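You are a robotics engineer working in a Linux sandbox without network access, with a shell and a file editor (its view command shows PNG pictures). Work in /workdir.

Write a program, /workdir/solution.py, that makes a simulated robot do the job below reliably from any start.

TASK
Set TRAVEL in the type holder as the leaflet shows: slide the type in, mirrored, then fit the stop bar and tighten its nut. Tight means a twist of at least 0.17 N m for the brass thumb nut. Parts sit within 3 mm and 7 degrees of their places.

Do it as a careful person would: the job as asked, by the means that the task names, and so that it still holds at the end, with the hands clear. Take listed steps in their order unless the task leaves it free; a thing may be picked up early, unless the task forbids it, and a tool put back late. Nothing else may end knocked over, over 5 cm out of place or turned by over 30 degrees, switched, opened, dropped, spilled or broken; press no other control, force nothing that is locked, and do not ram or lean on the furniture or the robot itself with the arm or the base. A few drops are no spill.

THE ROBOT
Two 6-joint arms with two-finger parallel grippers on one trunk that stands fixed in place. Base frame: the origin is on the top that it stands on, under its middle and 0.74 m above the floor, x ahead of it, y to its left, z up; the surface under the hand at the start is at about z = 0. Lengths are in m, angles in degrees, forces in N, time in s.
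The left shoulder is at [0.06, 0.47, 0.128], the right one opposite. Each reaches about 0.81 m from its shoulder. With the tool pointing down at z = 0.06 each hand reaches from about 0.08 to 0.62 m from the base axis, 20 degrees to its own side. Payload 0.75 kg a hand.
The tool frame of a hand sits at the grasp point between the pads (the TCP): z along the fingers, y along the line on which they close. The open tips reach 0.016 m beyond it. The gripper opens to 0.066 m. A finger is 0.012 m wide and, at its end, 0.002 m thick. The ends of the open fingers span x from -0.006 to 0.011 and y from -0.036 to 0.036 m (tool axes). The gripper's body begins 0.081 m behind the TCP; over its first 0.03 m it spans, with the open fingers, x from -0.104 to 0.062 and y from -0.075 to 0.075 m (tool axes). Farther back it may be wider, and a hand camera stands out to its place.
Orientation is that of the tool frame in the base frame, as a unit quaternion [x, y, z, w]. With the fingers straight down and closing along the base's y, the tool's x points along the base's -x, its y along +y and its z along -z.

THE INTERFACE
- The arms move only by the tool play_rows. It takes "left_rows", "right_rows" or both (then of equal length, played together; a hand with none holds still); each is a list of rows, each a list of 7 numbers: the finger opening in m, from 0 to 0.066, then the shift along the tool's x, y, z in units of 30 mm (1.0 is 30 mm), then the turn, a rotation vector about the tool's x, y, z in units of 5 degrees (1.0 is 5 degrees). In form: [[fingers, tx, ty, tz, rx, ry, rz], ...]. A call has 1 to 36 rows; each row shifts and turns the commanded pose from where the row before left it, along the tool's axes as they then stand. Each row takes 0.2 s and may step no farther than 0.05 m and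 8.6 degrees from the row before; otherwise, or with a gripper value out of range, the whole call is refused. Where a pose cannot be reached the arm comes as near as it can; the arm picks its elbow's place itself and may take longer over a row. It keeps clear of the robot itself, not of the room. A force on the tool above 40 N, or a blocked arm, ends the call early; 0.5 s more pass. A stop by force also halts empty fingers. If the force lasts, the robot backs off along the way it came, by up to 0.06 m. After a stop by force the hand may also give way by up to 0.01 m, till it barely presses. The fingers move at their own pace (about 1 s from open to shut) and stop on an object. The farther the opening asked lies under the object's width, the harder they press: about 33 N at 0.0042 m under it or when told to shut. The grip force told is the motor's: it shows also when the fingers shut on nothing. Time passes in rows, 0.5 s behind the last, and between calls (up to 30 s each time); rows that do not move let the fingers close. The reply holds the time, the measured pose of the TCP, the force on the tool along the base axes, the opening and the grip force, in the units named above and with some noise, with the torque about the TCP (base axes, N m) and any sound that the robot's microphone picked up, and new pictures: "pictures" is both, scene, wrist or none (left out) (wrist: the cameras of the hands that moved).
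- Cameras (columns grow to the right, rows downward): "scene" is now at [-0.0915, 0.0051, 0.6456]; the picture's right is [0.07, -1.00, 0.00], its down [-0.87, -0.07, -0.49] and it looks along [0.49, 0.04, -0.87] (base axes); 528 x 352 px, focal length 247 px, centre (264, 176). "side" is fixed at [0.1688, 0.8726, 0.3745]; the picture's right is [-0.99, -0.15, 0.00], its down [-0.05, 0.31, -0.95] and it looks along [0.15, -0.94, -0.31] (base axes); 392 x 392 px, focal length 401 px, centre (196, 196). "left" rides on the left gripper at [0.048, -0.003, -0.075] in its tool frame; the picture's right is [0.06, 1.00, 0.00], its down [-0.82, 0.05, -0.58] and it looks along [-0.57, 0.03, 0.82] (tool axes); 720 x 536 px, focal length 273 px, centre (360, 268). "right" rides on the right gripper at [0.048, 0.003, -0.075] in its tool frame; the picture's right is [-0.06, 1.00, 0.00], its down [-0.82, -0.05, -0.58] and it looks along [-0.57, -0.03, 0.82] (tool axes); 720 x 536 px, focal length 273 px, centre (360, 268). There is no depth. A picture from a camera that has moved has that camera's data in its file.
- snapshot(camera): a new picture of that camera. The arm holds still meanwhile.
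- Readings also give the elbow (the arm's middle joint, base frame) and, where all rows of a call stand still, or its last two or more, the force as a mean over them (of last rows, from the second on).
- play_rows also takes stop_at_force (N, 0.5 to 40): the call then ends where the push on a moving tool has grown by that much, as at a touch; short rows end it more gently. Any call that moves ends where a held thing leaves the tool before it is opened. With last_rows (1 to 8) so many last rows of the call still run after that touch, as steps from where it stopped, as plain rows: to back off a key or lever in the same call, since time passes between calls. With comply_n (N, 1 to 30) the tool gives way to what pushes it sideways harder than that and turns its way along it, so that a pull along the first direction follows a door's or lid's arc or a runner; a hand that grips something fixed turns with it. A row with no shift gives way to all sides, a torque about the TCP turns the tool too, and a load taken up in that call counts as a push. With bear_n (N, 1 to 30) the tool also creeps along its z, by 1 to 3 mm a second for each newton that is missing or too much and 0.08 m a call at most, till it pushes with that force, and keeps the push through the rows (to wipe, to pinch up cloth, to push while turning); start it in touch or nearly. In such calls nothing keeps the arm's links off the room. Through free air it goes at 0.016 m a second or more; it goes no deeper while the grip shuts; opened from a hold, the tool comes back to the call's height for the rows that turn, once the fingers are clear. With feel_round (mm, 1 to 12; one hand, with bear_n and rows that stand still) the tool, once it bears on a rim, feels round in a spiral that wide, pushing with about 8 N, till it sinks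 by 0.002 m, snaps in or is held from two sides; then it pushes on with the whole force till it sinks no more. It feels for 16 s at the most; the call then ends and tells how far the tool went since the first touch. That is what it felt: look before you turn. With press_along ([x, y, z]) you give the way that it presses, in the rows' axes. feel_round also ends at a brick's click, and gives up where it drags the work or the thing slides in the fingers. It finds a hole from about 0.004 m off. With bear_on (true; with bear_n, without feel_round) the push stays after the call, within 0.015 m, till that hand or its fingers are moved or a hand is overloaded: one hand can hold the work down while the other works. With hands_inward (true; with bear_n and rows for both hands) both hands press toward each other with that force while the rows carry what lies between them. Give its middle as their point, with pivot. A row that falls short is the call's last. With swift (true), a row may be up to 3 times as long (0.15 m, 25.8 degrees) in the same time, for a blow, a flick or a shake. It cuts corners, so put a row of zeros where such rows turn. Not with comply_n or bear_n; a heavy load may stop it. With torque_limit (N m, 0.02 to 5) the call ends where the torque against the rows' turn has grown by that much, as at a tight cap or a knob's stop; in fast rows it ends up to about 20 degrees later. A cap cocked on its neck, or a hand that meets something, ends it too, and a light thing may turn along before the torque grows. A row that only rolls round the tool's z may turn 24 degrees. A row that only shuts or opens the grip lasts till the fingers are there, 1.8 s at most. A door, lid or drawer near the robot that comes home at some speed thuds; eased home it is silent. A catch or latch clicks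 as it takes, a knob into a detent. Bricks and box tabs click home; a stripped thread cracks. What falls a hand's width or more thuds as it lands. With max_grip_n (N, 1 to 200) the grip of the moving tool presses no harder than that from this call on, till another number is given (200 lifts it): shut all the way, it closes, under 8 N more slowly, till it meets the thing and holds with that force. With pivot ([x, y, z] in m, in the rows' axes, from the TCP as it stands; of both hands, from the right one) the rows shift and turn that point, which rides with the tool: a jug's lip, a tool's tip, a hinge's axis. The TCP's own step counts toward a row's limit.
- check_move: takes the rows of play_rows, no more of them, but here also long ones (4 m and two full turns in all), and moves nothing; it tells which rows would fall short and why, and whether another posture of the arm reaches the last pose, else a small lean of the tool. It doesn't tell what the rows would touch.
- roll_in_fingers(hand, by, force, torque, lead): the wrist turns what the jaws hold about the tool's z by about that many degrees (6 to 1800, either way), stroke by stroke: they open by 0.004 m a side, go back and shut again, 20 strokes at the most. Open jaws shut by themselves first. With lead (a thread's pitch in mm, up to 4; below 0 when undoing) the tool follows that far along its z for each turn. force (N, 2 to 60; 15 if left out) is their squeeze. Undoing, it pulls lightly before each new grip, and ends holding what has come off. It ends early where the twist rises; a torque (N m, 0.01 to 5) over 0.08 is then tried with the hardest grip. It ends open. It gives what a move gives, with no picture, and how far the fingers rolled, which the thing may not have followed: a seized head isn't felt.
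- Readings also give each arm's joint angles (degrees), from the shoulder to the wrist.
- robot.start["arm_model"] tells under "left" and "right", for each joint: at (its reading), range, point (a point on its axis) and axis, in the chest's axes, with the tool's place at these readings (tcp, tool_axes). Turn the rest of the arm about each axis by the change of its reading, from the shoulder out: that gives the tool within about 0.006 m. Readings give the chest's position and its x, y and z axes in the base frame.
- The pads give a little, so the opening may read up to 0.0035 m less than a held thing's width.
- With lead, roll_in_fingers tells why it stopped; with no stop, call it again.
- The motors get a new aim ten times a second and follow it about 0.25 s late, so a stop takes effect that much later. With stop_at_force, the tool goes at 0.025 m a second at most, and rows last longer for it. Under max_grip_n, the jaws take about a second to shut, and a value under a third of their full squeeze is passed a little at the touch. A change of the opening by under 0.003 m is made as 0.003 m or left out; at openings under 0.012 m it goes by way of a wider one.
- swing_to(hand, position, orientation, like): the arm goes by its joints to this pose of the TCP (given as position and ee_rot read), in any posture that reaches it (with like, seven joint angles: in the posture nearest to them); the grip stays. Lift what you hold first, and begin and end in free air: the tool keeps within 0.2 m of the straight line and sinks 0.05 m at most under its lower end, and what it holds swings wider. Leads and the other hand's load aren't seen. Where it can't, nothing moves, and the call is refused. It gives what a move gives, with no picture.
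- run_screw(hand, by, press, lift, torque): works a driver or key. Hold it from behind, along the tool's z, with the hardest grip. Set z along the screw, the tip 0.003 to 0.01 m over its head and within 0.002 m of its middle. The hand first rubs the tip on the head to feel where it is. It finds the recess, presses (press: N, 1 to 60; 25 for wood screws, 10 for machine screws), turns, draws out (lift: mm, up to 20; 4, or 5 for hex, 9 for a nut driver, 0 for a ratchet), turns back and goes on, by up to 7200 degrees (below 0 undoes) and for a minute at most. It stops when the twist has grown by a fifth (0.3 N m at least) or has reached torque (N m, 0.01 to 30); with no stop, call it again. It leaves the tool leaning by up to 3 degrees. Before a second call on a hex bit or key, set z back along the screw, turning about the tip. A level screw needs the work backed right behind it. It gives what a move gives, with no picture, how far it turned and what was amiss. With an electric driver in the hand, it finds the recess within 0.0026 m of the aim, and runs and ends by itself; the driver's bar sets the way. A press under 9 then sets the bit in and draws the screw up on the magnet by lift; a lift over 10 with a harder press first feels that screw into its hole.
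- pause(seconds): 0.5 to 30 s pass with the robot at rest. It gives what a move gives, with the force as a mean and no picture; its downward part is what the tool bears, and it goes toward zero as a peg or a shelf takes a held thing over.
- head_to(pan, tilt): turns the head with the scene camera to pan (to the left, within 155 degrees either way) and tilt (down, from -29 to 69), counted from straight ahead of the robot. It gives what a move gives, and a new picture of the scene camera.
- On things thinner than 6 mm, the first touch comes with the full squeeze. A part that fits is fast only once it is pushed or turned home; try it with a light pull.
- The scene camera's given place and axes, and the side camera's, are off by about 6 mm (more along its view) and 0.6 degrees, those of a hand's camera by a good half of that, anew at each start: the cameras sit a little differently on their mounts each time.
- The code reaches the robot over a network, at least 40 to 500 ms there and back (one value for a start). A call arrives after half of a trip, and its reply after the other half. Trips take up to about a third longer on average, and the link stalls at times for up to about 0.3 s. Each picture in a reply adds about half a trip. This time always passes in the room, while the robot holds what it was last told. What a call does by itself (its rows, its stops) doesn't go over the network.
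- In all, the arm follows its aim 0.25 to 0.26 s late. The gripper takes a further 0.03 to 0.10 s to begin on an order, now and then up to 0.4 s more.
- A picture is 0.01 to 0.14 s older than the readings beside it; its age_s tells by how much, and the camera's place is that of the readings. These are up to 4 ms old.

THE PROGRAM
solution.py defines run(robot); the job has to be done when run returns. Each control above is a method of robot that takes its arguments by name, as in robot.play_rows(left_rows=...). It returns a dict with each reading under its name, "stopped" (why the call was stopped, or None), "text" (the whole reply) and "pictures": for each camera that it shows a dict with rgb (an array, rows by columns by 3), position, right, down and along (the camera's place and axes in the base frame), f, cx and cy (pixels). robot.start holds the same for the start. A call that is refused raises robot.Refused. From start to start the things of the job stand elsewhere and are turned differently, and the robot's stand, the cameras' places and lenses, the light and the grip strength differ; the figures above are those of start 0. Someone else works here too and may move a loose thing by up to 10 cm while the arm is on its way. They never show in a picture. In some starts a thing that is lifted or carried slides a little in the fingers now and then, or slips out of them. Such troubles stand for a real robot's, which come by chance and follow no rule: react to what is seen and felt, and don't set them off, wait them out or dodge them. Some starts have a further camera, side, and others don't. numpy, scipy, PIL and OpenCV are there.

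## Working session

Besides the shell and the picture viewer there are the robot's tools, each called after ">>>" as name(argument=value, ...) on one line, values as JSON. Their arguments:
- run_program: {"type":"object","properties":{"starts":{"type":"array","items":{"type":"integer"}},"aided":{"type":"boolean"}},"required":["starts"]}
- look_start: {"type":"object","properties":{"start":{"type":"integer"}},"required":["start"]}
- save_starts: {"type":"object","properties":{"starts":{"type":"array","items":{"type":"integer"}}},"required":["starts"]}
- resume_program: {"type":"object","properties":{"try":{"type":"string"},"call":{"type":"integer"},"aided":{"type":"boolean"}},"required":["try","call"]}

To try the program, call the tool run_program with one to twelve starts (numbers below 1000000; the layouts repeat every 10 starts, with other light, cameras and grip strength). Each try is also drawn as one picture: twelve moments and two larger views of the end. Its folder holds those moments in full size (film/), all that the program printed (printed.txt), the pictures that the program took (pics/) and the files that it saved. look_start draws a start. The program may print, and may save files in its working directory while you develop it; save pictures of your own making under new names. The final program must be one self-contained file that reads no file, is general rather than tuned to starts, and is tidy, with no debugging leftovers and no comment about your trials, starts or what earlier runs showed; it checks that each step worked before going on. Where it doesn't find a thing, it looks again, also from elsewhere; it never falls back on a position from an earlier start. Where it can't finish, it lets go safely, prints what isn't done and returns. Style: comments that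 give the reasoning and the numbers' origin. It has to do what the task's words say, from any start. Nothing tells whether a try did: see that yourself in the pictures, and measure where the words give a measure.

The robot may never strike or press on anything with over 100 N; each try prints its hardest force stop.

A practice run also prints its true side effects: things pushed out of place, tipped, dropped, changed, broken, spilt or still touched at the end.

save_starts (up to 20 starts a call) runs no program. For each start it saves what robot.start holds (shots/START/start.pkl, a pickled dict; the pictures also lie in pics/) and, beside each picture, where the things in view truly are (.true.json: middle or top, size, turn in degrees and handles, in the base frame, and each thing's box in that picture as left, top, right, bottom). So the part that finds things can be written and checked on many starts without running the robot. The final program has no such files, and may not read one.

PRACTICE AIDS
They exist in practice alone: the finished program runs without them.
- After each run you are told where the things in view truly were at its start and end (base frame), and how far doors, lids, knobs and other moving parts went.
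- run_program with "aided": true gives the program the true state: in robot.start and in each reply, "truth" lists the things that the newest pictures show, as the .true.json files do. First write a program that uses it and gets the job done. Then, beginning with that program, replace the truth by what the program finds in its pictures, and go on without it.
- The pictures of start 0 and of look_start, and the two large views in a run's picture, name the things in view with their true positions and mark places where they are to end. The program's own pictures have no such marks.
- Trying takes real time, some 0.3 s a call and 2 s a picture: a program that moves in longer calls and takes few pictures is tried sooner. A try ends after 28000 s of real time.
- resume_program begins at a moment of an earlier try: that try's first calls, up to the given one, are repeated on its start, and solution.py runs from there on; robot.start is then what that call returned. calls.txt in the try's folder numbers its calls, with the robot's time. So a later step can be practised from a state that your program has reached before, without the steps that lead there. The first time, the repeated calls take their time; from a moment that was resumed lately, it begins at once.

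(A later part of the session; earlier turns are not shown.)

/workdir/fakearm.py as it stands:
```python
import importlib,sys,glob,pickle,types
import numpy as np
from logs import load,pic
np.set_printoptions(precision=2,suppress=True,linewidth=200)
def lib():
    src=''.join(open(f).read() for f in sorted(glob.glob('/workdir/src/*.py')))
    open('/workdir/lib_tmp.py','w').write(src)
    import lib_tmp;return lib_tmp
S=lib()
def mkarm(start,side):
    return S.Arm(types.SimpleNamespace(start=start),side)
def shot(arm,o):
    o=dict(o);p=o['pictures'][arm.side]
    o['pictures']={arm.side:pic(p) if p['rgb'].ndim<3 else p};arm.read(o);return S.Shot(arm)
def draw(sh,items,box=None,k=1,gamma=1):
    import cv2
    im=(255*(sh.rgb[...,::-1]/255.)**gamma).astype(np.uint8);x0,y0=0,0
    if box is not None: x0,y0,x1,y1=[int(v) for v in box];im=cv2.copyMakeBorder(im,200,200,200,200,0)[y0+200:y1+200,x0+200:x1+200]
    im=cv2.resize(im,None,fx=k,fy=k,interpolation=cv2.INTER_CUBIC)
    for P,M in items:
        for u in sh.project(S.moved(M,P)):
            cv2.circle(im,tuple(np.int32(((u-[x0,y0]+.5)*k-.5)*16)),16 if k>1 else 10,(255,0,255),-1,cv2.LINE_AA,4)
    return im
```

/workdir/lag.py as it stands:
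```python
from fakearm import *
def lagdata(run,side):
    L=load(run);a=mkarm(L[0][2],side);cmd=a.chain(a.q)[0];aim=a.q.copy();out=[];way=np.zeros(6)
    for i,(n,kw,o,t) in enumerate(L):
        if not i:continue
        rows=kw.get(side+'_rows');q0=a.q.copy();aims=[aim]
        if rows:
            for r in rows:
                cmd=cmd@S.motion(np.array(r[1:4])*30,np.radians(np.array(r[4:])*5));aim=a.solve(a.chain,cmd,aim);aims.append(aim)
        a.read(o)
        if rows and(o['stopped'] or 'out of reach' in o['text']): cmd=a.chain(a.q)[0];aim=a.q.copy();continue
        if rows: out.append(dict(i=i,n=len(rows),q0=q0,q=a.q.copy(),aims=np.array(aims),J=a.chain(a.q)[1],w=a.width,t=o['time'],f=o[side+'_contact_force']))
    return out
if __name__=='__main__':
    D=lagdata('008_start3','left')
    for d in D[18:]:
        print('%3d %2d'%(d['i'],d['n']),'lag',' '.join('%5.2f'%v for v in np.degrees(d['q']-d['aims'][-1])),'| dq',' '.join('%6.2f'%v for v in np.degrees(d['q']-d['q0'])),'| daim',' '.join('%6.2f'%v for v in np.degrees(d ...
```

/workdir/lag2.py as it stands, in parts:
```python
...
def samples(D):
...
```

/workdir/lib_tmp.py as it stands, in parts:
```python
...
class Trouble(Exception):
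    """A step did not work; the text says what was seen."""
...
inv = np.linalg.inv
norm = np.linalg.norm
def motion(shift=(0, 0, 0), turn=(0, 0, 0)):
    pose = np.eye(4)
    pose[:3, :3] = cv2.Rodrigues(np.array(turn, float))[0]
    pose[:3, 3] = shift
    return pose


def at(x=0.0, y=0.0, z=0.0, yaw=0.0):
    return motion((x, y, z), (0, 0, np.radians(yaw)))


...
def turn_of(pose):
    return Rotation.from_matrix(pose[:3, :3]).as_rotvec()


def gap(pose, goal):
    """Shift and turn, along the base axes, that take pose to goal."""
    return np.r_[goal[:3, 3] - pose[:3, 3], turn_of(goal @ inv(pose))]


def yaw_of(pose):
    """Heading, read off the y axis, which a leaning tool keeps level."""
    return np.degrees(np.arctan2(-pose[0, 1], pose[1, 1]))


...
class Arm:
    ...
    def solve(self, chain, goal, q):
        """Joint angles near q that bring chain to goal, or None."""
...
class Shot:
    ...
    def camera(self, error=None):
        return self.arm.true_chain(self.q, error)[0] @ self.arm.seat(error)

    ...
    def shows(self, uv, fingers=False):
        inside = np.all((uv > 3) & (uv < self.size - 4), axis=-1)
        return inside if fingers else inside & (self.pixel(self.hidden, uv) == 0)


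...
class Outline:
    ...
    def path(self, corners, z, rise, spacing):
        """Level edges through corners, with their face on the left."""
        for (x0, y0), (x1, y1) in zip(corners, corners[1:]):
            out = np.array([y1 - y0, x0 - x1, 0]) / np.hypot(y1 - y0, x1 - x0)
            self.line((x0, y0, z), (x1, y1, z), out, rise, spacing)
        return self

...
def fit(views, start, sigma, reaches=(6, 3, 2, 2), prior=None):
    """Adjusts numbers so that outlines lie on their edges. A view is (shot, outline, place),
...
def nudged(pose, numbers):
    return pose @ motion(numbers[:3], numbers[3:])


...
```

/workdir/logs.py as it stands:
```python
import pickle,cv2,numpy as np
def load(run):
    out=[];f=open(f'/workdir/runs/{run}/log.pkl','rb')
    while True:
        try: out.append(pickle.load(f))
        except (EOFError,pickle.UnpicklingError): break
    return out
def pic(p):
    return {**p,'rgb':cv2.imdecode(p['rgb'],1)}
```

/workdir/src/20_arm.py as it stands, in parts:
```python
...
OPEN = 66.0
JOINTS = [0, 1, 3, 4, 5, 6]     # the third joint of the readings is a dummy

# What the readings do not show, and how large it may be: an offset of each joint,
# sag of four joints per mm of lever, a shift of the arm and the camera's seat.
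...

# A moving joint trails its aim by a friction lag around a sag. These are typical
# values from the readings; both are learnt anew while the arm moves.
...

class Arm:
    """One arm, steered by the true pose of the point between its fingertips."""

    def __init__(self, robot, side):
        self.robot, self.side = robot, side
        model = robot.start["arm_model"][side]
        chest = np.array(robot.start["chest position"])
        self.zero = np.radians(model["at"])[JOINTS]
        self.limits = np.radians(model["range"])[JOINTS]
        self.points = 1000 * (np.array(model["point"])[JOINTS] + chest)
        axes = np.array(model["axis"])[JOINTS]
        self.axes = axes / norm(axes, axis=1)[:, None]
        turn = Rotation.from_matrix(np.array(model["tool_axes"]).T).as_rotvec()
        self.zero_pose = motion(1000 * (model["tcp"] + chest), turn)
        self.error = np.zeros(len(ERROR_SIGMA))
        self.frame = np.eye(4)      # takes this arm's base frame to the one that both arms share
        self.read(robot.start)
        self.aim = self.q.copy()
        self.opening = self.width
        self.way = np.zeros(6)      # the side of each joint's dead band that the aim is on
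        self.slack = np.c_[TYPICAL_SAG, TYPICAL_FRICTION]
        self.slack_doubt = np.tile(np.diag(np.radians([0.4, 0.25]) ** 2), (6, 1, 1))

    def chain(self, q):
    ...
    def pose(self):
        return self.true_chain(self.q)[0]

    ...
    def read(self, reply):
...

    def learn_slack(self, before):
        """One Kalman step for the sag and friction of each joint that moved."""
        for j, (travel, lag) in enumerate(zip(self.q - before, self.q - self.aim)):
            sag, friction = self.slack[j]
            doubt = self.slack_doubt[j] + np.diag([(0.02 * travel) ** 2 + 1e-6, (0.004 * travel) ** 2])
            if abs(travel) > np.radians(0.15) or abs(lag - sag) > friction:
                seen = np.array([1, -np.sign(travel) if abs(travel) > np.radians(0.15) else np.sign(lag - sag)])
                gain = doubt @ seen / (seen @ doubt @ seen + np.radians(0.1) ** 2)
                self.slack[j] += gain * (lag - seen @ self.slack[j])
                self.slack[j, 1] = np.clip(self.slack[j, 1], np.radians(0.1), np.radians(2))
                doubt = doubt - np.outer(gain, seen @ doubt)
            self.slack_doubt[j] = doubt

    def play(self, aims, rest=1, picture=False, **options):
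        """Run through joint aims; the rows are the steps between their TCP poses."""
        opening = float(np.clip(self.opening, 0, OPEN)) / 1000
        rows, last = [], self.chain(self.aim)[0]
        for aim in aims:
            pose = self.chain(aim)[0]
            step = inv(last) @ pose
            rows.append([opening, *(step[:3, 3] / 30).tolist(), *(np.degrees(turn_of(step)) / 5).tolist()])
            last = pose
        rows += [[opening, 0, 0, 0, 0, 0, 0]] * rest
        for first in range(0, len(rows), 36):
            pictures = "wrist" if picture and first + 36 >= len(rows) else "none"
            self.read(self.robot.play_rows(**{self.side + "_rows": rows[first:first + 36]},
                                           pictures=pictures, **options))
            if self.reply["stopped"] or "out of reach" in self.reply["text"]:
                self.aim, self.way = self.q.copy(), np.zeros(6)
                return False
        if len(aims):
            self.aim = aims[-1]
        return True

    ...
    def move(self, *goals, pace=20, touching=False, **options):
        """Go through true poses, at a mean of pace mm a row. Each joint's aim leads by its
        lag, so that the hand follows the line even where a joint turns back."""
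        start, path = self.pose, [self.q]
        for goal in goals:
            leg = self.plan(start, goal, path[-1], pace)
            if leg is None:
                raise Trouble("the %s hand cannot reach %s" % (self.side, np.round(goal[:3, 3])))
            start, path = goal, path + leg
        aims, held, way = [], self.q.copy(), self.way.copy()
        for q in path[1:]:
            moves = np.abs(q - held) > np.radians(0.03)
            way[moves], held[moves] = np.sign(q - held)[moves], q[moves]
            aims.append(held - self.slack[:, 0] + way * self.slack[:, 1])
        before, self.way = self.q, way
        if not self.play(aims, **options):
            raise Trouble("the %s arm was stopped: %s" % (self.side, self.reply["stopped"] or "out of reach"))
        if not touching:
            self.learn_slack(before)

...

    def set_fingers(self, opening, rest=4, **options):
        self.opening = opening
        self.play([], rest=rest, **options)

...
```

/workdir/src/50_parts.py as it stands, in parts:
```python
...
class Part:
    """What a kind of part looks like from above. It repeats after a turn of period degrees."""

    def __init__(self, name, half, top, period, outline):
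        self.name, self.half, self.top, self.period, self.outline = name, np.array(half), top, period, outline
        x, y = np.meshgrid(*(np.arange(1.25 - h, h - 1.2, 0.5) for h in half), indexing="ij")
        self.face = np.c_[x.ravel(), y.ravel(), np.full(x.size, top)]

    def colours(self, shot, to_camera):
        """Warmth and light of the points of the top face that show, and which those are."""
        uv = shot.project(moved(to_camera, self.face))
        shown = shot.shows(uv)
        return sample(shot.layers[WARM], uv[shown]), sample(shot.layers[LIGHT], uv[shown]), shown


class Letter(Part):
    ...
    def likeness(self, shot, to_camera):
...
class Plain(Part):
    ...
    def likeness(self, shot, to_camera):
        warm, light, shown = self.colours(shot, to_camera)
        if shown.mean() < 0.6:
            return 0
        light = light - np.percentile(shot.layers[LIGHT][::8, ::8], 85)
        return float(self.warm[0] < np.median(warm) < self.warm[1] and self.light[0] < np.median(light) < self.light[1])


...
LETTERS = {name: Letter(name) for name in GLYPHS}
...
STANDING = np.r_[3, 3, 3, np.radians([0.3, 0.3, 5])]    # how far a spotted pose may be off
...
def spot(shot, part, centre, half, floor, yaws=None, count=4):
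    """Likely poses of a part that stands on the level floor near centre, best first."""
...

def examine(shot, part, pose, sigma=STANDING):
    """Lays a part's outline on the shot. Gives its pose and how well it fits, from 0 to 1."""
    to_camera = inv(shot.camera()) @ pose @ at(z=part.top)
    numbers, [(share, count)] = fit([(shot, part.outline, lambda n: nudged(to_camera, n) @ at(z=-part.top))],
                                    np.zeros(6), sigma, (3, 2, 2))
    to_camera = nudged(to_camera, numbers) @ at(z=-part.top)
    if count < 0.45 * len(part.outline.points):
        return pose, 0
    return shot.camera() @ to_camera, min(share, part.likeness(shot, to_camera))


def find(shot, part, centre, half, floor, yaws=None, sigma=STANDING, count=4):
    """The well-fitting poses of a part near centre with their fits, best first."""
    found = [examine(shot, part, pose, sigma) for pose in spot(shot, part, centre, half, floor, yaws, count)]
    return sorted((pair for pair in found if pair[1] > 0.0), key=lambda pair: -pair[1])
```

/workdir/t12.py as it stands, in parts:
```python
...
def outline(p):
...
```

View /workdir/start0/pics/000_scene.png

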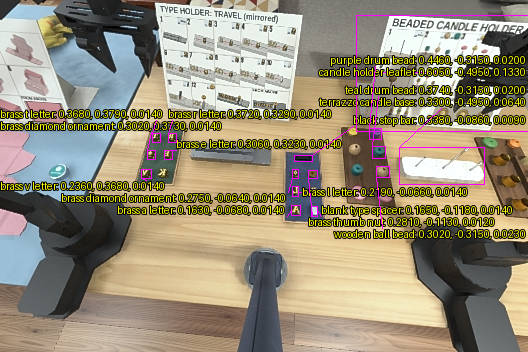

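```bash
cd /workdir && cat > lag3.py <<'E'
from lag2 import *
from scipy.optimize import minimize
SS=[samples(lagdata(*a)) for a in(('008_start3','left'),('006_start28','left'),('006_start28','right'),('008_start3','right'))]
SAGP=np.array([0,.4,-.2,0,.3,0]);FR=np.array([.32,.5,.55,.2,.2,.3])
def K(A,B,h):
    d=((A[:,None,1:6]-B[None,:,1:6])**2).sum(2);ss=A[:,None,6]*B[None,:,6];t=np.abs(A[:,None,7]-B[None,:,7])
    return h[0]**2+h[1]**2*ss+np.exp(-d/2/h[2]**2)*(h[3]**2+h[4]**2*ss)+np.exp(-t/3)*h[5]**2*(1+ss)/2
def errs(h,verbose=False):
    E=[[] for _ in range(6)];nll=0
    for Z in SS:
        for j in range(6):
            X=np.array([[*z[0],z[1][j],i] for i,z in enumerate(Z) if z[1][j]]);y=np.array([z[2][j]-SAGP[j]+z[1][j]*FR[j] for z in Z if z[1][j]])
            k=K(X,X,h)+h[6]**2*np.eye(len(y));Lc=np.linalg.cholesky(k);w=np.linalg.solve(Lc,y);e=w*np.diag(Lc)
            nll+=.5*w@w+np.log(np.diag(Lc)).sum();E[j]+=list(e[10:])
    if verbose: print([round(float(np.std(e)),3) for e in E],[round(float(np.median(np.abs(e))),3) for e in E],[len(e) for e in E])
    return nll
h=np.array([.3,.2,25,.3,.15,.1,.08]);print(errs(h,1))
r=minimize(lambda x:errs(np.exp(x)),np.log(h),method='Nelder-Mead',options=dict(maxfev=600));print(np.exp(r.x),errs(np.exp(r.x),1))
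E
python lag3.py; python lag.py | tail -45
```

```text
[0.187, 0.283, 0.259, 0.31, 0.269, 0.346] [0.115, 0.171, 0.177, 0.161, 0.16, 0.215] [106, 106, 97, 59, 109, 120]
-555.3970643440671
[0.166, 0.269, 0.237, 0.327, 0.246, 0.344] [0.11, 0.164, 0.169, 0.136, 0.162, 0.211] [106, 106, 97, 59, 109, 120]
[ 0.39  0.08 24.23  0.22  0.06  0.19  0.11] -665.3899264032275
 44  4 lag  0.33  0.10 -0.67 -0.52  0.44  0.32 | dq  -0.01   0.03   0.00   0.07  -0.13   0.08 | daim   0.00   0.00   0.00 | lever -472 -276
 45 11 lag  0.32  1.43 -0.89 -0.25  0.43  0.35 | dq  -4.23  -6.85  11.87  -0.28  -4.86  -3.60 | daim  -4.22  -8.18  12.09 | lever -430 -264
 46 24 lag  0.15  0.83 -0.64  0.06  0.15 -0.00 | dq -14.67 -15.10  22.24   0.31  -7.68 -14.95 | daim -14.50 -14.50  21.99 | lever -340 -246
 47  4 lag  0.24  0.92  0.39 -0.20  0.15  0.00 | dq  -0.03  -1.85  -0.81   0.11   3.07  -0.17 | daim  -0.11  -1.93  -1.85 | lever -337 -252
 48  8 lag -0.37 -0.02 -0.90  0.06  0.39 -0.09 | dq   5.12   5.53  -5.08 -12.48   9.42  11.61 | daim   5.73   6.47  -3.78 | lever -332 -220
 49  3 lag  0.11  0.02 -0.74  0.00  0.09 -0.03 | dq  -0.22   0.01   0.93  -0.37  -0.53  -0.57 | daim  -0.71  -0.03   0.77 | lever -328 -216
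 50  1 lag -0.53 -0.04 -0.17 -0.04  0.03 -0.39 | dq  -0.04  -0.04   0.11  -0.06   0.35   0.07 | daim   0.61   0.01  -0.47 | lever -326 -214
 51  2 lag -0.23 -0.07  0.02 -0.49  0.15 -0.11 | dq   0.39  -0.01   0.02   0.00   0.16   0.38 | daim   0.09   0.02  -0.16 | lever -326 -214
 52  2 lag  0.11 -0.09  0.16 -0.23  0.05  0.31 | dq  -0.28   0.00  -0.01   0.31  -0.35   0.06 | daim  -0.62   0.02  -0.15 | lever -327 -215
 53  1 lag -0.44 -0.11  0.19  0.13  0.13  0.11 | dq  -0.02   0.00  -0.11  -0.17   0.40  -0.34 | daim   0.52   0.02  -0.15 | lever -326 -214
 54  7 lag  0.39  0.99 -1.01  0.17  0.42  0.28 | dq  -2.03  -1.71   1.94  -0.58  -1.21  -1.70 | daim  -2.86  -2.81   3.14 | lever -321 -217
 55  3 lag  0.32  0.86 -0.73  0.12  0.24  0.20 | dq  -0.22  -0.22   0.40  -0.07  -0.23  -0.14 | daim  -0.15  -0.09   0.12 | lever -319 -217
 56  2 lag -0.38 -0.32  0.41 -0.20 -0.05 -0.25 | dq   0.52   0.28  -0.10   0.29   0.26   0.48 | daim   1.22   1.45  -1.25 | lever -318 -214
 57 20 lag -0.41  0.09 -0.68 -0.74  0.43  0.17 | dq  28.93  24.51 -43.30  12.16   8.56  21.49 | daim  28.96  24.10 -42.20 | lever -503 -289
 58  4 lag -0.30  1.13 -0.86 -0.77  0.39 -0.05 | dq   1.50  -0.02   3.72   0.39  -3.49   1.08 | daim   1.40  -1.06   3.89 | lever -496 -283
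 59  4 lag  0.24  0.15 -0.96 -0.78  0.67  0.14 | dq  -0.00   0.91   0.79   0.01  -1.80   0.18 | daim  -0.55   1.89   0.89 | lever -497 -280
 60  1 lag  0.33  1.17 -1.00 -0.83  0.77  0.47 | dq  -0.01   0.02   0.00  -0.00  -0.02  -0.01 | daim  -0.10  -1.00   0.04 | lever -497 -280
 61  5 lag  0.31  1.14 -0.95 -0.83  0.76  0.33 | dq  -0.02  -0.04   0.05   0.00  -0.01  -0.13 | daim   0.00   0.00   0.00 | lever -497 -280
 62 13 lag  0.10  0.22 -0.96 -0.29  0.42 -0.08 | dq -14.69  -5.76   6.85  -0.46  -1.16 -12.86 | daim -14.48  -4.84   6.86 | lever -472 -278
 63  2 lag -0.59 -0.28 -0.31 -0.20  0.10 -0.07 | dq   0.18   0.70  -0.10  -0.29   0.48   0.53 | daim   0.87   1.20  -0.76 | lever -470 -273
 64  2 lag -0.44  0.63 -0.04 -0.35  0.28  0.27 | dq   0.24   0.01  -0.03  -0.20   0.31  -0.03 | daim   0.09  -0.90  -0.29 | lever -469 -272
 65  2 lag  0.26  0.63  0.19 -0.65  0.07  0.33 | dq   0.02  -0.06   0.04   0.23  -0.53  -0.06 | daim  -0.68  -0.05  -0.19 | lever -471 -274
 66  2 lag  0.10  0.70  0.03 -0.00  0.39 -0.03 | dq  -0.24   0.05  -0.34   0.12   0.75  -0.43 | daim  -0.08  -0.02  -0.18 | lever -470 -273
 67  1 lag -0.41  0.75 -0.03 -0.26  0.73  0.04 | dq   0.19   0.01  -0.08  -0.38   0.00   0.45 | daim   0.70  -0.04  -0.03 | lever -471 -273
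 68  3 lag  0.25 -0.23 -0.87 -0.47  0.76  0.10 | dq  -0.01   0.16   0.08   0.32  -0.73  -0.23 | daim  -0.67   1.15   0.92 | lever -473 -274
 69  4 lag  0.21  0.25 -1.09 -0.35  0.97  0.14 | dq  -0.04   0.48  -0.22   0.11   0.22   0.03 | daim   0.00   0.00   0.00 | lever -472 -272
 70 11 lag  0.30  1.45 -1.03 -0.39  0.50  0.48 | dq  -4.61  -7.69  13.22   0.89  -6.45  -4.77 | daim  -4.69  -8.90  13.15 | lever -430 -262
 71 21 lag  0.17  0.83 -0.69  0.02  0.30  0.43 | dq -12.62 -13.70  20.32  -0.05  -7.00 -12.49 | daim -12.48 -13.09  19.97 | lever -347 -245
 72  4 lag  0.23  1.00  0.18 -0.36  0.30  0.13 | dq   0.06  -1.46  -1.07  -0.17   3.00  -0.05 | daim  -0.01  -1.62  -1.94 | lever -346 -251
 73  8 lag -0.34 -0.12 -0.98  0.16  0.44 -0.21 | dq   4.89   5.16  -5.24 -11.48   9.91  10.15 | daim   5.46   6.29  -4.08 | lever -340 -220
 74  3 lag  0.21  0.76 -0.61  0.13  0.10 -0.02 | dq  -0.25  -0.07   1.19  -0.43  -0.28   0.23 | daim  -0.80  -0.96   0.83 | lever -334 -214
 75  2 lag -0.40 -0.08  0.11  0.07  0.21  0.16 | dq   0.03   0.06  -0.05  -0.05   0.39  -0.10 | daim   0.64   0.90  -0.78 | lever -333 -213
 76  3 lag -0.26 -0.03  0.13 -0.17  0.40  0.19 | dq   0.13   0.08  -0.26  -0.28  -0.02   0.02 | daim  -0.01   0.02  -0.28 | lever -335 -214
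 77  2 lag  0.21  0.90  0.08 -0.18  0.47  0.18 | dq  -0.13  -0.00  -0.18   0.65   0.05  -0.02 | daim  -0.60  -0.93  -0.13 | lever -335 -215
 78  1 lag  0.26  0.90  0.11  0.21  0.27  0.25 | dq   0.04  -0.06  -0.01  -0.21  -0.23   0.04 | daim  -0.02  -0.07  -0.05 | lever -336 -216
 79  8 lag  0.35  0.90 -0.77  0.21  0.16  0.40 | dq  -2.25  -2.09   2.62  -0.64  -1.38  -1.73 | daim  -2.34  -2.08   3.50 | lever -328 -218
 80  3 lag  0.35  0.74 -0.44  0.09 -0.14  0.34 | dq  -0.11  -0.25   0.45  -0.14  -0.15  -0.11 | daim  -0.11  -0.09   0.13 | lever -326 -217
 81  3 lag -0.36 -0.34  0.44 -0.15 -0.20 -0.16 | dq   0.55   0.42  -0.48   0.30   0.31   0.25 | daim   1.26   1.50  -1.36 | lever -327 -216
 82 10 lag  0.41 -0.26 -0.53  0.19  0.02  0.39 | dq -26.63 -18.40  18.29  12.56 -10.54 -49.80 | daim -27.39 -18.47  19.27 | lever -265 -250
 83  4 lag  0.52 -0.12 -0.40  0.58  0.01  0.11 | dq  -0.31  -0.03   4.03  -0.27  -3.30  -0.74 | daim  -0.42  -0.18   3.89 | lever -250 -235
 84  4 lag  0.46  0.09 -0.86  0.42  0.39 -0.26 | dq  -0.05   3.09   0.77  -0.26  -2.92   0.23 | daim   0.01   2.88   1.23 | lever -250 -219
 85  2 lag  0.37  0.82 -0.69  0.40  0.31 -0.34 | dq  -0.10  -0.48   0.37   0.40  -0.28   0.11 | daim  -0.01  -1.20   0.21 | lever -249 -221
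 86  2 lag  0.03  0.77 -0.71  0.42  0.24 -0.19 | dq   0.29  -0.44   0.01  -0.40  -0.10   0.20 | daim   0.63  -0.38   0.02 | lever -251 -224
 87  1 lag  0.60  0.42 -0.44  0.33 -0.04  0.31 | dq  -0.10  -0.46   0.28   0.22  -0.31  -0.02 | daim  -0.67  -0.12   0.02 | lever -250 -226
 88  5 lag  0.46  0.39 -0.39  0.51  0.03 -0.06 | dq  -0.14  -0.02   0.05   0.18   0.07  -0.37 | daim   0.00   0.00   0.00 | lever -250 -226
```

```bash
cd /workdir && cat > t13.py <<'E'
from fakearm import *
L=load('008_start3')
np.set_printoptions(precision=4)
Z=[o for n,k,o,t in L[36:]]
print('joint sd',np.std([o['right_joint angles'] for o in Z],0))
print('quat sd',np.std([o['right_ee_rot'] for o in Z],0),'pos sd',1000*np.std([o['right_position'] for o in Z],0))
print('elbow sd',1000*np.std([o['right_elbow'] for o in Z],0))
for o in Z[:6]: print(o['right_joint angles'],o['right_ee_rot'],o['right_position'])
for n,k,o,t in L[40:48]:
    for c,p in o['pictures'].items(): print(c,{k:(v.tolist() if hasattr(v,'tolist') else v) for k,v in p.items() if k!='rgb'})
print(L[44][2]['text']);print(L[44][2].keys())
E
python t13.py
```

```text
joint sd [0.0136 0.0809 0.     0.0191 0.0699 0.0485 0.1376]
quat sd [0.0014 0.0004 0.     0.0007] pos sd [0.1079 0.2126 0.3171]
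elbow sd [0.5329 0.5227 0.3521]
[49.9, -14.0, 0.0, 106.5, -2.4, 84.8, 42.6] [-0.064, 0.997, 0.003, 0.031] [0.2558, -0.2504, 0.2212]
[49.8, -14.1, 0.0, 106.5, -2.3, 84.8, 42.6] [-0.064, 0.997, 0.003, 0.031] [0.2557, -0.2507, 0.2212]
[49.8, -14.1, 0.0, 106.6, -2.3, 84.8, 42.6] [-0.064, 0.997, 0.003, 0.031] [0.2559, -0.251, 0.2213]
[49.8, -14.1, 0.0, 106.6, -2.3, 84.8, 42.6] [-0.064, 0.997, 0.003, 0.031] [0.2559, -0.251, 0.2213]
[49.8, -14.1, 0.0, 106.6, -2.3, 84.8, 42.6] [-0.064, 0.997, 0.003, 0.031] [0.2559, -0.2511, 0.2213]
[49.8, -14.1, 0.0, 106.6, -2.3, 84.8, 42.7] [-0.064, 0.997, 0.003, 0.031] [0.2558, -0.2511, 0.2213]
left {'position': [0.2821, 0.08, 0.1152], 'right': [-0.0866, 0.9962, 0.007], 'down': [0.7971, 0.0651, 0.6002], 'along': [0.5975, 0.0575, -0.7997], 'f': 272.9, 'cx': 360.0, 'cy': 268.0, 'age_s': 0.035}
left {'position': [0.2842, 0.1332, 0.1133], 'right': [-0.0924, 0.9956, 0.0136], 'down': [0.7962, 0.0657, 0.6014], 'along': [0.5979, 0.0664, -0.7989], 'f': 272.9, 'cx': 360.0, 'cy': 268.0, 'age_s': 0.043}
left {'position': [0.286, 0.2671, 0.1162], 'right': [-0.087, 0.9962, 0.0087], 'down': [0.7981, 0.0644, 0.5991], 'along': [0.5962, 0.059, -0.8006], 'f': 272.9, 'cx': 360.0, 'cy': 268.0, 'age_s': 0.045}
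time: 118.4
left_position: [0.332, 0.0843, 0.0414]
left_ee_rot: [-0.013, 1.0, 0.005, 0.016]
left_contact_force: [-0.1, 0.4, 0.9]
left_mean force: [-0.34, 0.16, 1.51]
left_wrist_torque: [0.05, 0.02, -0.02]
left_width: 0.0161
left_grip_force: 0.0
left_joint angles: [55.6, 28.6, 0.0, 85.4, -1.9, 65.5, 57.8]
left_elbow: [0.171, 0.3091, 0.3632]
right_position: [0.256, -0.2513, 0.2213]
right_ee_rot: [-0.062, 0.998, 0.003, 0.032]
right_contact_force: [1.3, -0.3, 0.9]
right_mean force: [0.99, 0.94, 0.23]
right_wrist_torque: [0.03, 0.02, 0.05]
right_width: 0.066
right_grip_force: 0.0
right_joint angles: [49.8, -14.1, 0.0, 106.6, -2.4, 84.8, 42.8]
right_elbow: [0.0501, -0.4821, 0.433]
left joints allow a turn about the tool's z of: [230.0, -110.0]
chest position: [0.0, 0.0001, 0.1279]
chest axes: [[1.0, 0.0, 0.0], [0.0, 1.0, 0.0], [0.0, 0.0, 1.0]]
head pan, tilt: [16.6, 52.3]
dict_keys(['stopped', 'text', 'time', 'left_position', 'left_ee_rot', 'left_contact_force', 'left_mean force', 'left_wrist_torque', 'left_width', 'left_grip_force', 'left_joint angles', 'left_elbow', 'right_position', 'right_ee_rot', 'right_contact_force', 'right_mean force', 'right_wrist_torque', 'right_width', 'right_grip_force', 'right_joint angles', 'right_elbow', "left joints allow a turn about the tool's z of", 'chest position', 'chest axes', 'head pan, tilt', 'truth', 'pictures'])
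```

```bash
cd /workdir && python - <<'E'
import re
s=open('src/20_arm.py').read()
a=s.index("# A moving joint trails its aim");b=s.index("class Arm:")
s=s[:a]+'''# A moving joint trails its aim by a friction lag around a sag. Typical values, from the readings:
TYPICAL_SAG = np.radians([0, 0.4, -0.2, 0, 0.3, 0])
TYPICAL_FRICTION = np.radians([0.32, 0.5, 0.55, 0.2, 0.2, 0.3])


class Lag:
    """Foretells how far the joints of an arm come to rest from their aims, from its last moves
    (a Gaussian process). A joint's way is 1 or -1 as it last turned, and 0 if it stood still."""

    def __init__(self):
        self.q, self.way, self.extra, self.weights = np.zeros((4, 0, 6))

    def kinship(self, q, way, index):
        """Moves are akin by posture, by way and by time. The spreads, in degrees, are those
        that foretold logged moves best."""
        near = np.exp(-((q[:, None, 1:] - self.q[:, 1:]) ** 2).sum(2) / (2 * np.radians(24) ** 2))
        recent = np.exp(-np.abs(index[:, None] - np.arange(len(self.q))) / 3)
        same = way.T[:, :, None] * self.way.T[:, None]
        return 0.4 ** 2 + 0.1 ** 2 * same + near * (0.22 ** 2 + 0.08 ** 2 * same) + recent * 0.13 ** 2 * (1 + same)

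    def learn(self, q, way, lag):
        extra = lag - TYPICAL_SAG + way * TYPICAL_FRICTION
        self.q, self.way, self.extra = (np.vstack([old[-150:], new]) for old, new in
                                        ((self.q, q), (self.way, way), (self.extra, extra)))
        noise = np.where(self.way.T == 0, 10, 0.1)[:, None] ** 2 * np.eye(len(self.q))
        kinship = self.kinship(self.q, self.way, np.arange(len(self.q)))
        self.weights = np.linalg.solve(kinship + noise, self.extra.T[..., None])[..., 0].T

    def expected(self, q, way):
        kinship = self.kinship(q[None], way[None], np.array([len(self.q)]))[:, 0].T
        return TYPICAL_SAG - way * TYPICAL_FRICTION + (kinship * self.weights).sum(0)


'''+s[b:]
s=s.replace('''        self.way = np.zeros(6)      # the side of each joint's dead band that the aim is on
        self.slack = np.c_[TYPICAL_SAG, TYPICAL_FRICTION]
        self.slack_doubt = np.tile(np.diag(np.radians([0.4, 0.25]) ** 2), (6, 1, 1))
''','''        self.lag = Lag()
''')
a=s.index("    def learn_slack");b=s.index("    def play(")
s=s[:a]+s[b:]
s=s.replace("self.aim, self.way = self.q.copy(), np.zeros(6)","self.aim = self.q.copy()")
a=s.index("        aims, held, way = [], self.q.copy()");b=s.index("    def set_fingers")
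s=s[:a]+'''        aims, held, way = [], self.q.copy(), np.zeros(6)
        for q in path[1:]:
            moves = np.abs(q - held) > LEAST_TURN
            way[moves], held[moves] = np.sign(q - held)[moves], q[moves]
            aims.append(held - self.lag.expected(q, way))
        if not self.play(aims, **options):
            raise Trouble("the %s arm was stopped: %s" % (self.side, self.reply["stopped"] or "out of reach"))
        if not touching:
            # A joint that stuck, though it was to turn a little, lags by more than it shows.
            stuck = (np.abs(self.q - path[0]) < np.radians(0.04)) & (np.ptp(path, axis=0) < np.radians(0.5))
            self.lag.learn(self.q, way, self.q - self.aim - way * stuck * np.radians(0.1))

    def glide(self, goal, step=20, **options):
        """Go straight to goal and put the course right every step mm."""
        start, run = self.pose, gap(self.pose, goal)[:3]
        for left in [*np.arange(norm(run) - 3, step / 4, -step), 0]:
            target = motion(-run * left / norm(run)) @ goal
            self.move(target, pace=5, **(options if left == 0 else {}))
            note("      glide", gap(self.pose, target)[:3])  # DEV
            if norm(gap(self.pose, target)[:3]) > 6:
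                raise Trouble("something holds up the %s hand" % self.side)

    def settle(self, goal, within=0.6, tries=8):
        """Correct until the fingertips are that near to goal, or twice that in height."""
        for _ in range(tries):
            miss = gap(self.pose, goal)
            if norm(miss[:3] * (1, 1, 0.5)) < within and np.degrees(norm(miss[3:])) < 0.3 + within / 2:
                break
            self.move(goal, pace=2, rest=0)
        note("      settle", _, gap(self.pose, goal)[:3], np.degrees(gap(self.pose, goal)[3:]))  # DEV

    def relax(self):
        """Stop pressing on whatever the hand touches."""
        self.move(self.pose, touching=True)

'''+s[b:]
s=s.replace('''JOINTS = [0, 1, 3, 4, 5, 6]     # the third joint of the readings is a dummy
''','''JOINTS = [0, 1, 3, 4, 5, 6]     # the third joint of the readings is a dummy
LEAST_TURN = np.radians([0.03, 0.03, 0.04, 0.06, 0.06, 0.15])   # smaller turns are worth under 0.3 mm
''')
open('src/20_arm.py','w').write(s)

s=open('src/50_parts.py').read()
a=s.index("def examine(");
s=s[:a]+'''def examine(shot, part, pose, sigma=STANDING):
    """Lays a part's outline on the shot. Gives its pose, the share of its edges that fit,
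    and how like the part its face looks there, both from 0 to 1."""
    to_camera = inv(shot.camera()) @ pose @ at(z=part.top)
    numbers, [(share, count)] = fit([(shot, part.outline, lambda n: nudged(to_camera, n) @ at(z=-part.top))],
                                    np.zeros(6), sigma, (3, 2, 2))
    to_camera = nudged(to_camera, numbers) @ at(z=-part.top)
    if count < 0.45 * len(part.outline.points):
        return pose, 0, 0
    return shot.camera() @ to_camera, share, part.likeness(shot, to_camera)


def find(shot, part, centre, half, floor, count=4):
    """Poses near centre, at any yaw, that look like the part, with their scores, best first."""
    found = [examine(shot, part, pose) for pose in spot(shot, part, centre, half, floor, None, count)]
    return sorted(((min(share, likeness), pose) for pose, share, likeness in found), key=lambda pair: -pair[0])


def identify(shot, part, centre, half, floor):
    """As find, but only what surely is that part and no other letter."""
    found = [(score, pose) for score, pose in find(shot, part, centre, half, floor) if score > part.sure]
    rivals = [letter for letter in LETTERS.values() if letter is not part and isinstance(part, Letter)]
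    return [(score, pose) for score, pose in found
            if all(other < score for rival in rivals for other, _ in find(shot, rival, pose[:2, 3], 3, floor, 1))]


def track(shot, part, pose, sigma=STANDING):
    """The exact pose of a known part that is near pose, or None. Only its edges are asked
    for, since the fingers cast shadows on its face."""
    yaws = yaw_of(pose) + (np.arange(-16, 17, 4) if part.period > 1 else np.zeros(1))
    guesses = [pose] + spot(shot, part, pose[:2, 3], 6, pose[2, 3], yaws, 3)
    seen, share, _ = max((examine(shot, part, guess, sigma) for guess in guesses), key=lambda result: result[1])
    note("      track", part.name, (inv(pose) @ seen)[:3, 3], np.degrees(turn_of(inv(pose) @ seen)), round(share, 2))  # DEV
    return seen if share > 0.7 else None
'''
s=s.replace('''    """What a kind of part looks like from above. It repeats after a turn of period degrees."""
''','''    """What a kind of part looks like from above. It repeats after a turn of period degrees."""

    sure = 0.8      # the parts score over 0.85 from near by, and other things under 0.75
''')
open('src/50_parts.py','w').write(s)
E
grep -n "def recall" -A8 src/60_job.py; python - <<'E'
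import json,glob
for s in range(10):
    seen={}
    for f in glob.glob(f'/workdir/shots/{s}/pics/*.true.json'):
        d=json.load(open(f))
        for t in (d if isinstance(d,list) else d.get('things',d)):
            if any(k in t['name'] for k in('brass','spacer','stop bar','type holder')): seen[t['name'],tuple(t.get('middle',t.get('top')))]=t
    print(s,[(k[0].replace('brass ','')[:9],round(k[1][0]*1000),round(k[1][1]*1000),v.get('turn')) for k,v in sorted(seen.items())])
E
```

```text
79:    def recall(self, part):
80-        found = []
81-        for shot in self.survey:
82-            found += find(shot, part, (300, shot.camera()[1, 3] + (-25 if shot.arm is self.left else 50)), (190, 60), TRAY)
83-        found = [pair for pair in found if pair[1] > 0.8 and abs(moved(inv(self.holder), pair[0][:3, 3])[0]) < 999]
84-        print("recall", part.name, [(p[:2, 3], round(yaw_of(p)), round(q, 2)) for p, q in found])
85-        return [pose for pose, _ in found]
86-
87-    # ---- handlingTraceback (most recent call last):
  File "<stdin>", line 7, in <module>
TypeError: 'NoneType' object is not iterable
```

```bash
cd /workdir && head -c 700 shots/0/pics/*scene.true.json; echo; cat summ.py
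```

```text
{"time_s": 0.0, "things": [{"name": "brass diamond ornament", "centre": [0.302, 0.373, 0.014], "size": [0.014, 0.024, 0.021], "yaw": -85.0, "tilt": 0, "foot_top_z": [0.004, 0.025], "box": [147, 150, 155, 159]}, {"name": "brass l letter", "centre": [0.219, -0.066, 0.014], "size": [0.015, 0.024, 0.021], "yaw": -88.0, "tilt": 0, "foot_top_z": [0.004, 0.025], "box": [292, 186, 298, 196]}, {"name": "brass e letter", "centre": [0.306, 0.323, 0.014], "size": [0.016, 0.024, 0.021], "yaw": -85.0, "tilt": 0, "foot_top_z": [0.004, 0.025], "box": [164, 150, 172, 159]}, {"name": "brass v letter", "centre": [0.236, 0.368, 0.014], "size": [0.019, 0.024, 0.021], "yaw": -85.0, "tilt": 0, "foot_top_z": [0.004
import json,pickle,glob,sys
import numpy as np
for s in range(20):
    d=pickle.load(open(f'shots/{s}/start.pkl','rb'))
    print('---',s,d['left_position'],d['right_position'],d['head pan, tilt'],list(d['pictures']), d['pictures']['left']['f'],d['pictures']['scene']['f'], d['chest position'])
    t=json.load(open(f'shots/{s}/pics/000_scene.true.json'))
    if s<11:
      for th in t['things']:
        print('   ',th['name'],th['centre'],th['size'],th['yaw'])
```

```bash
cd /workdir && cat > lay.py <<'E'
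import json,glob
for s in range(20):
    seen={}
    for f in glob.glob(f'/workdir/shots/{s}/pics/*.true.json'):
        for t in json.load(open(f))['things']:
            if any(k in t['name'] for k in('brass','spacer','stop bar','type holder')): seen[t['name'],tuple(t['centre'])]=t
    if s<12: print(s,' '.join('%s(%d,%d,%d)'%(k[0].replace('brass ','').replace(' letter','').replace('blank type ','')[:7],round(k[1][0]*1000),round(k[1][1]*1000),v['yaw']+90) for k,v in sorted(seen.items())))
E
python lay.py
```

```text
0 black s(338,-86,92) spacer(165,-118,2) a(163,-68,2) diamond(275,-64,2) diamond(302,373,5) e(306,323,5) l(219,-66,2) r(372,329,5) t(368,379,5) thumb n(281,-113,-88) v(236,368,5)
1 black s(414,-63,97) spacer(244,-109,7) a(238,-60,7) diamond(284,465,8) diamond(349,-46,7) e(291,415,8) l(293,-53,7) r(357,424,8) t(350,474,8) thumb n(359,-95,-83) v(219,455,8)
2 black s(406,-62,77) spacer(231,-47,-13) a(242,2,-13) diamond(274,440,-7) diamond(352,-23,-13) e(269,390,-7) l(297,-11,-13) r(334,383,-7) t(340,432,-7) thumb n(344,-73,257) v(209,447,-7)
3 black s(351,-19,89) spacer(176,-41,-1) a(177,9,-1) diamond(289,7,-1) diamond(315,461,-17) e(300,413,-17) l(233,8,-1) r(364,393,-17) t(378,441,-17) thumb n(292,-43,269) v(252,480,-17)
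4 black s(420,-101,92) spacer(247,-132,2) a(245,-82,2) diamond(321,386,6) diamond(357,-78,2) e(327,336,6) k(261,330,6) l(301,-80,2) p(303,-130,2) r(392,343,6) t(387,393,6) thumb n(363,-128,-88) v(256,379,6) steel t(330,132,0)
5 black s(337,-82,93) spacer(164,-115,3) a(162,-65,3) diamond(274,-60,3) diamond(305,394,-18) e(289,346,-18) l(218,-62,3) p(220,-112,3) r(352,326,-18) t(368,373,-18) thumb n(280,-110,-87) v(242,414,-18) steel t(330,132,0)
6 black s(331,-22,109) spacer(175,-103,19) a(159,-56,19) diamond(264,-19,19) diamond(284,420,10) e(293,370,10) l(211,-37,19) r(358,382,10) t(349,431,10) thumb n(285,-65,-71) v(219,408,10)
7 black s(383,-81,94) spacer(211,-117,4) a(208,-67,4) diamond(261,401,-13) diamond(320,-60,4) e(250,352,-13) l(264,-64,4) r(314,338,-13) t(325,386,-13) thumb n(327,-110,-86) v(197,416,-13)
8 black s(347,-41,94) spacer(175,-78,4) a(172,-28,4) diamond(284,-21,4) diamond(286,458,6) e(291,408,6) k(225,401,6) l(228,-24,4) p(231,-74,4) r(357,415,6) t(351,465,6) thumb n(291,-70,-86) v(220,451,6)
9 black s(409,-44,97) spacer(240,-90,7) a(233,-41,7) diamond(296,447,-17) diamond(344,-27,7) e(281,399,-17) l(289,-34,7) p(295,-83,7) r(344,380,-17) t(359,427,-17) thumb n(355,-76,-83) v(233,467,-17) steel t(330,182,0)
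10 black s(338,-86,92) spacer(165,-118,2) a(163,-68,2) diamond(275,-64,2) diamond(302,373,5) e(306,323,5) k(240,318,5) l(219,-66,2) p(221,-116,2) r(372,329,5) t(368,378,5) thumb n(281,-113,-88) v(236,368,5) steel t(330,132,0)
11 black s(414,-63,97) spacer(244,-110,7) a(238,-60,7) diamond(285,464,8) diamond(349,-46,7) e(291,415,8) l(293,-53,7) p(300,-103,7) r(357,424,8) t(350,474,8) thumb n(359,-95,-83) v(219,455,8) steel t(330,182,0)
```

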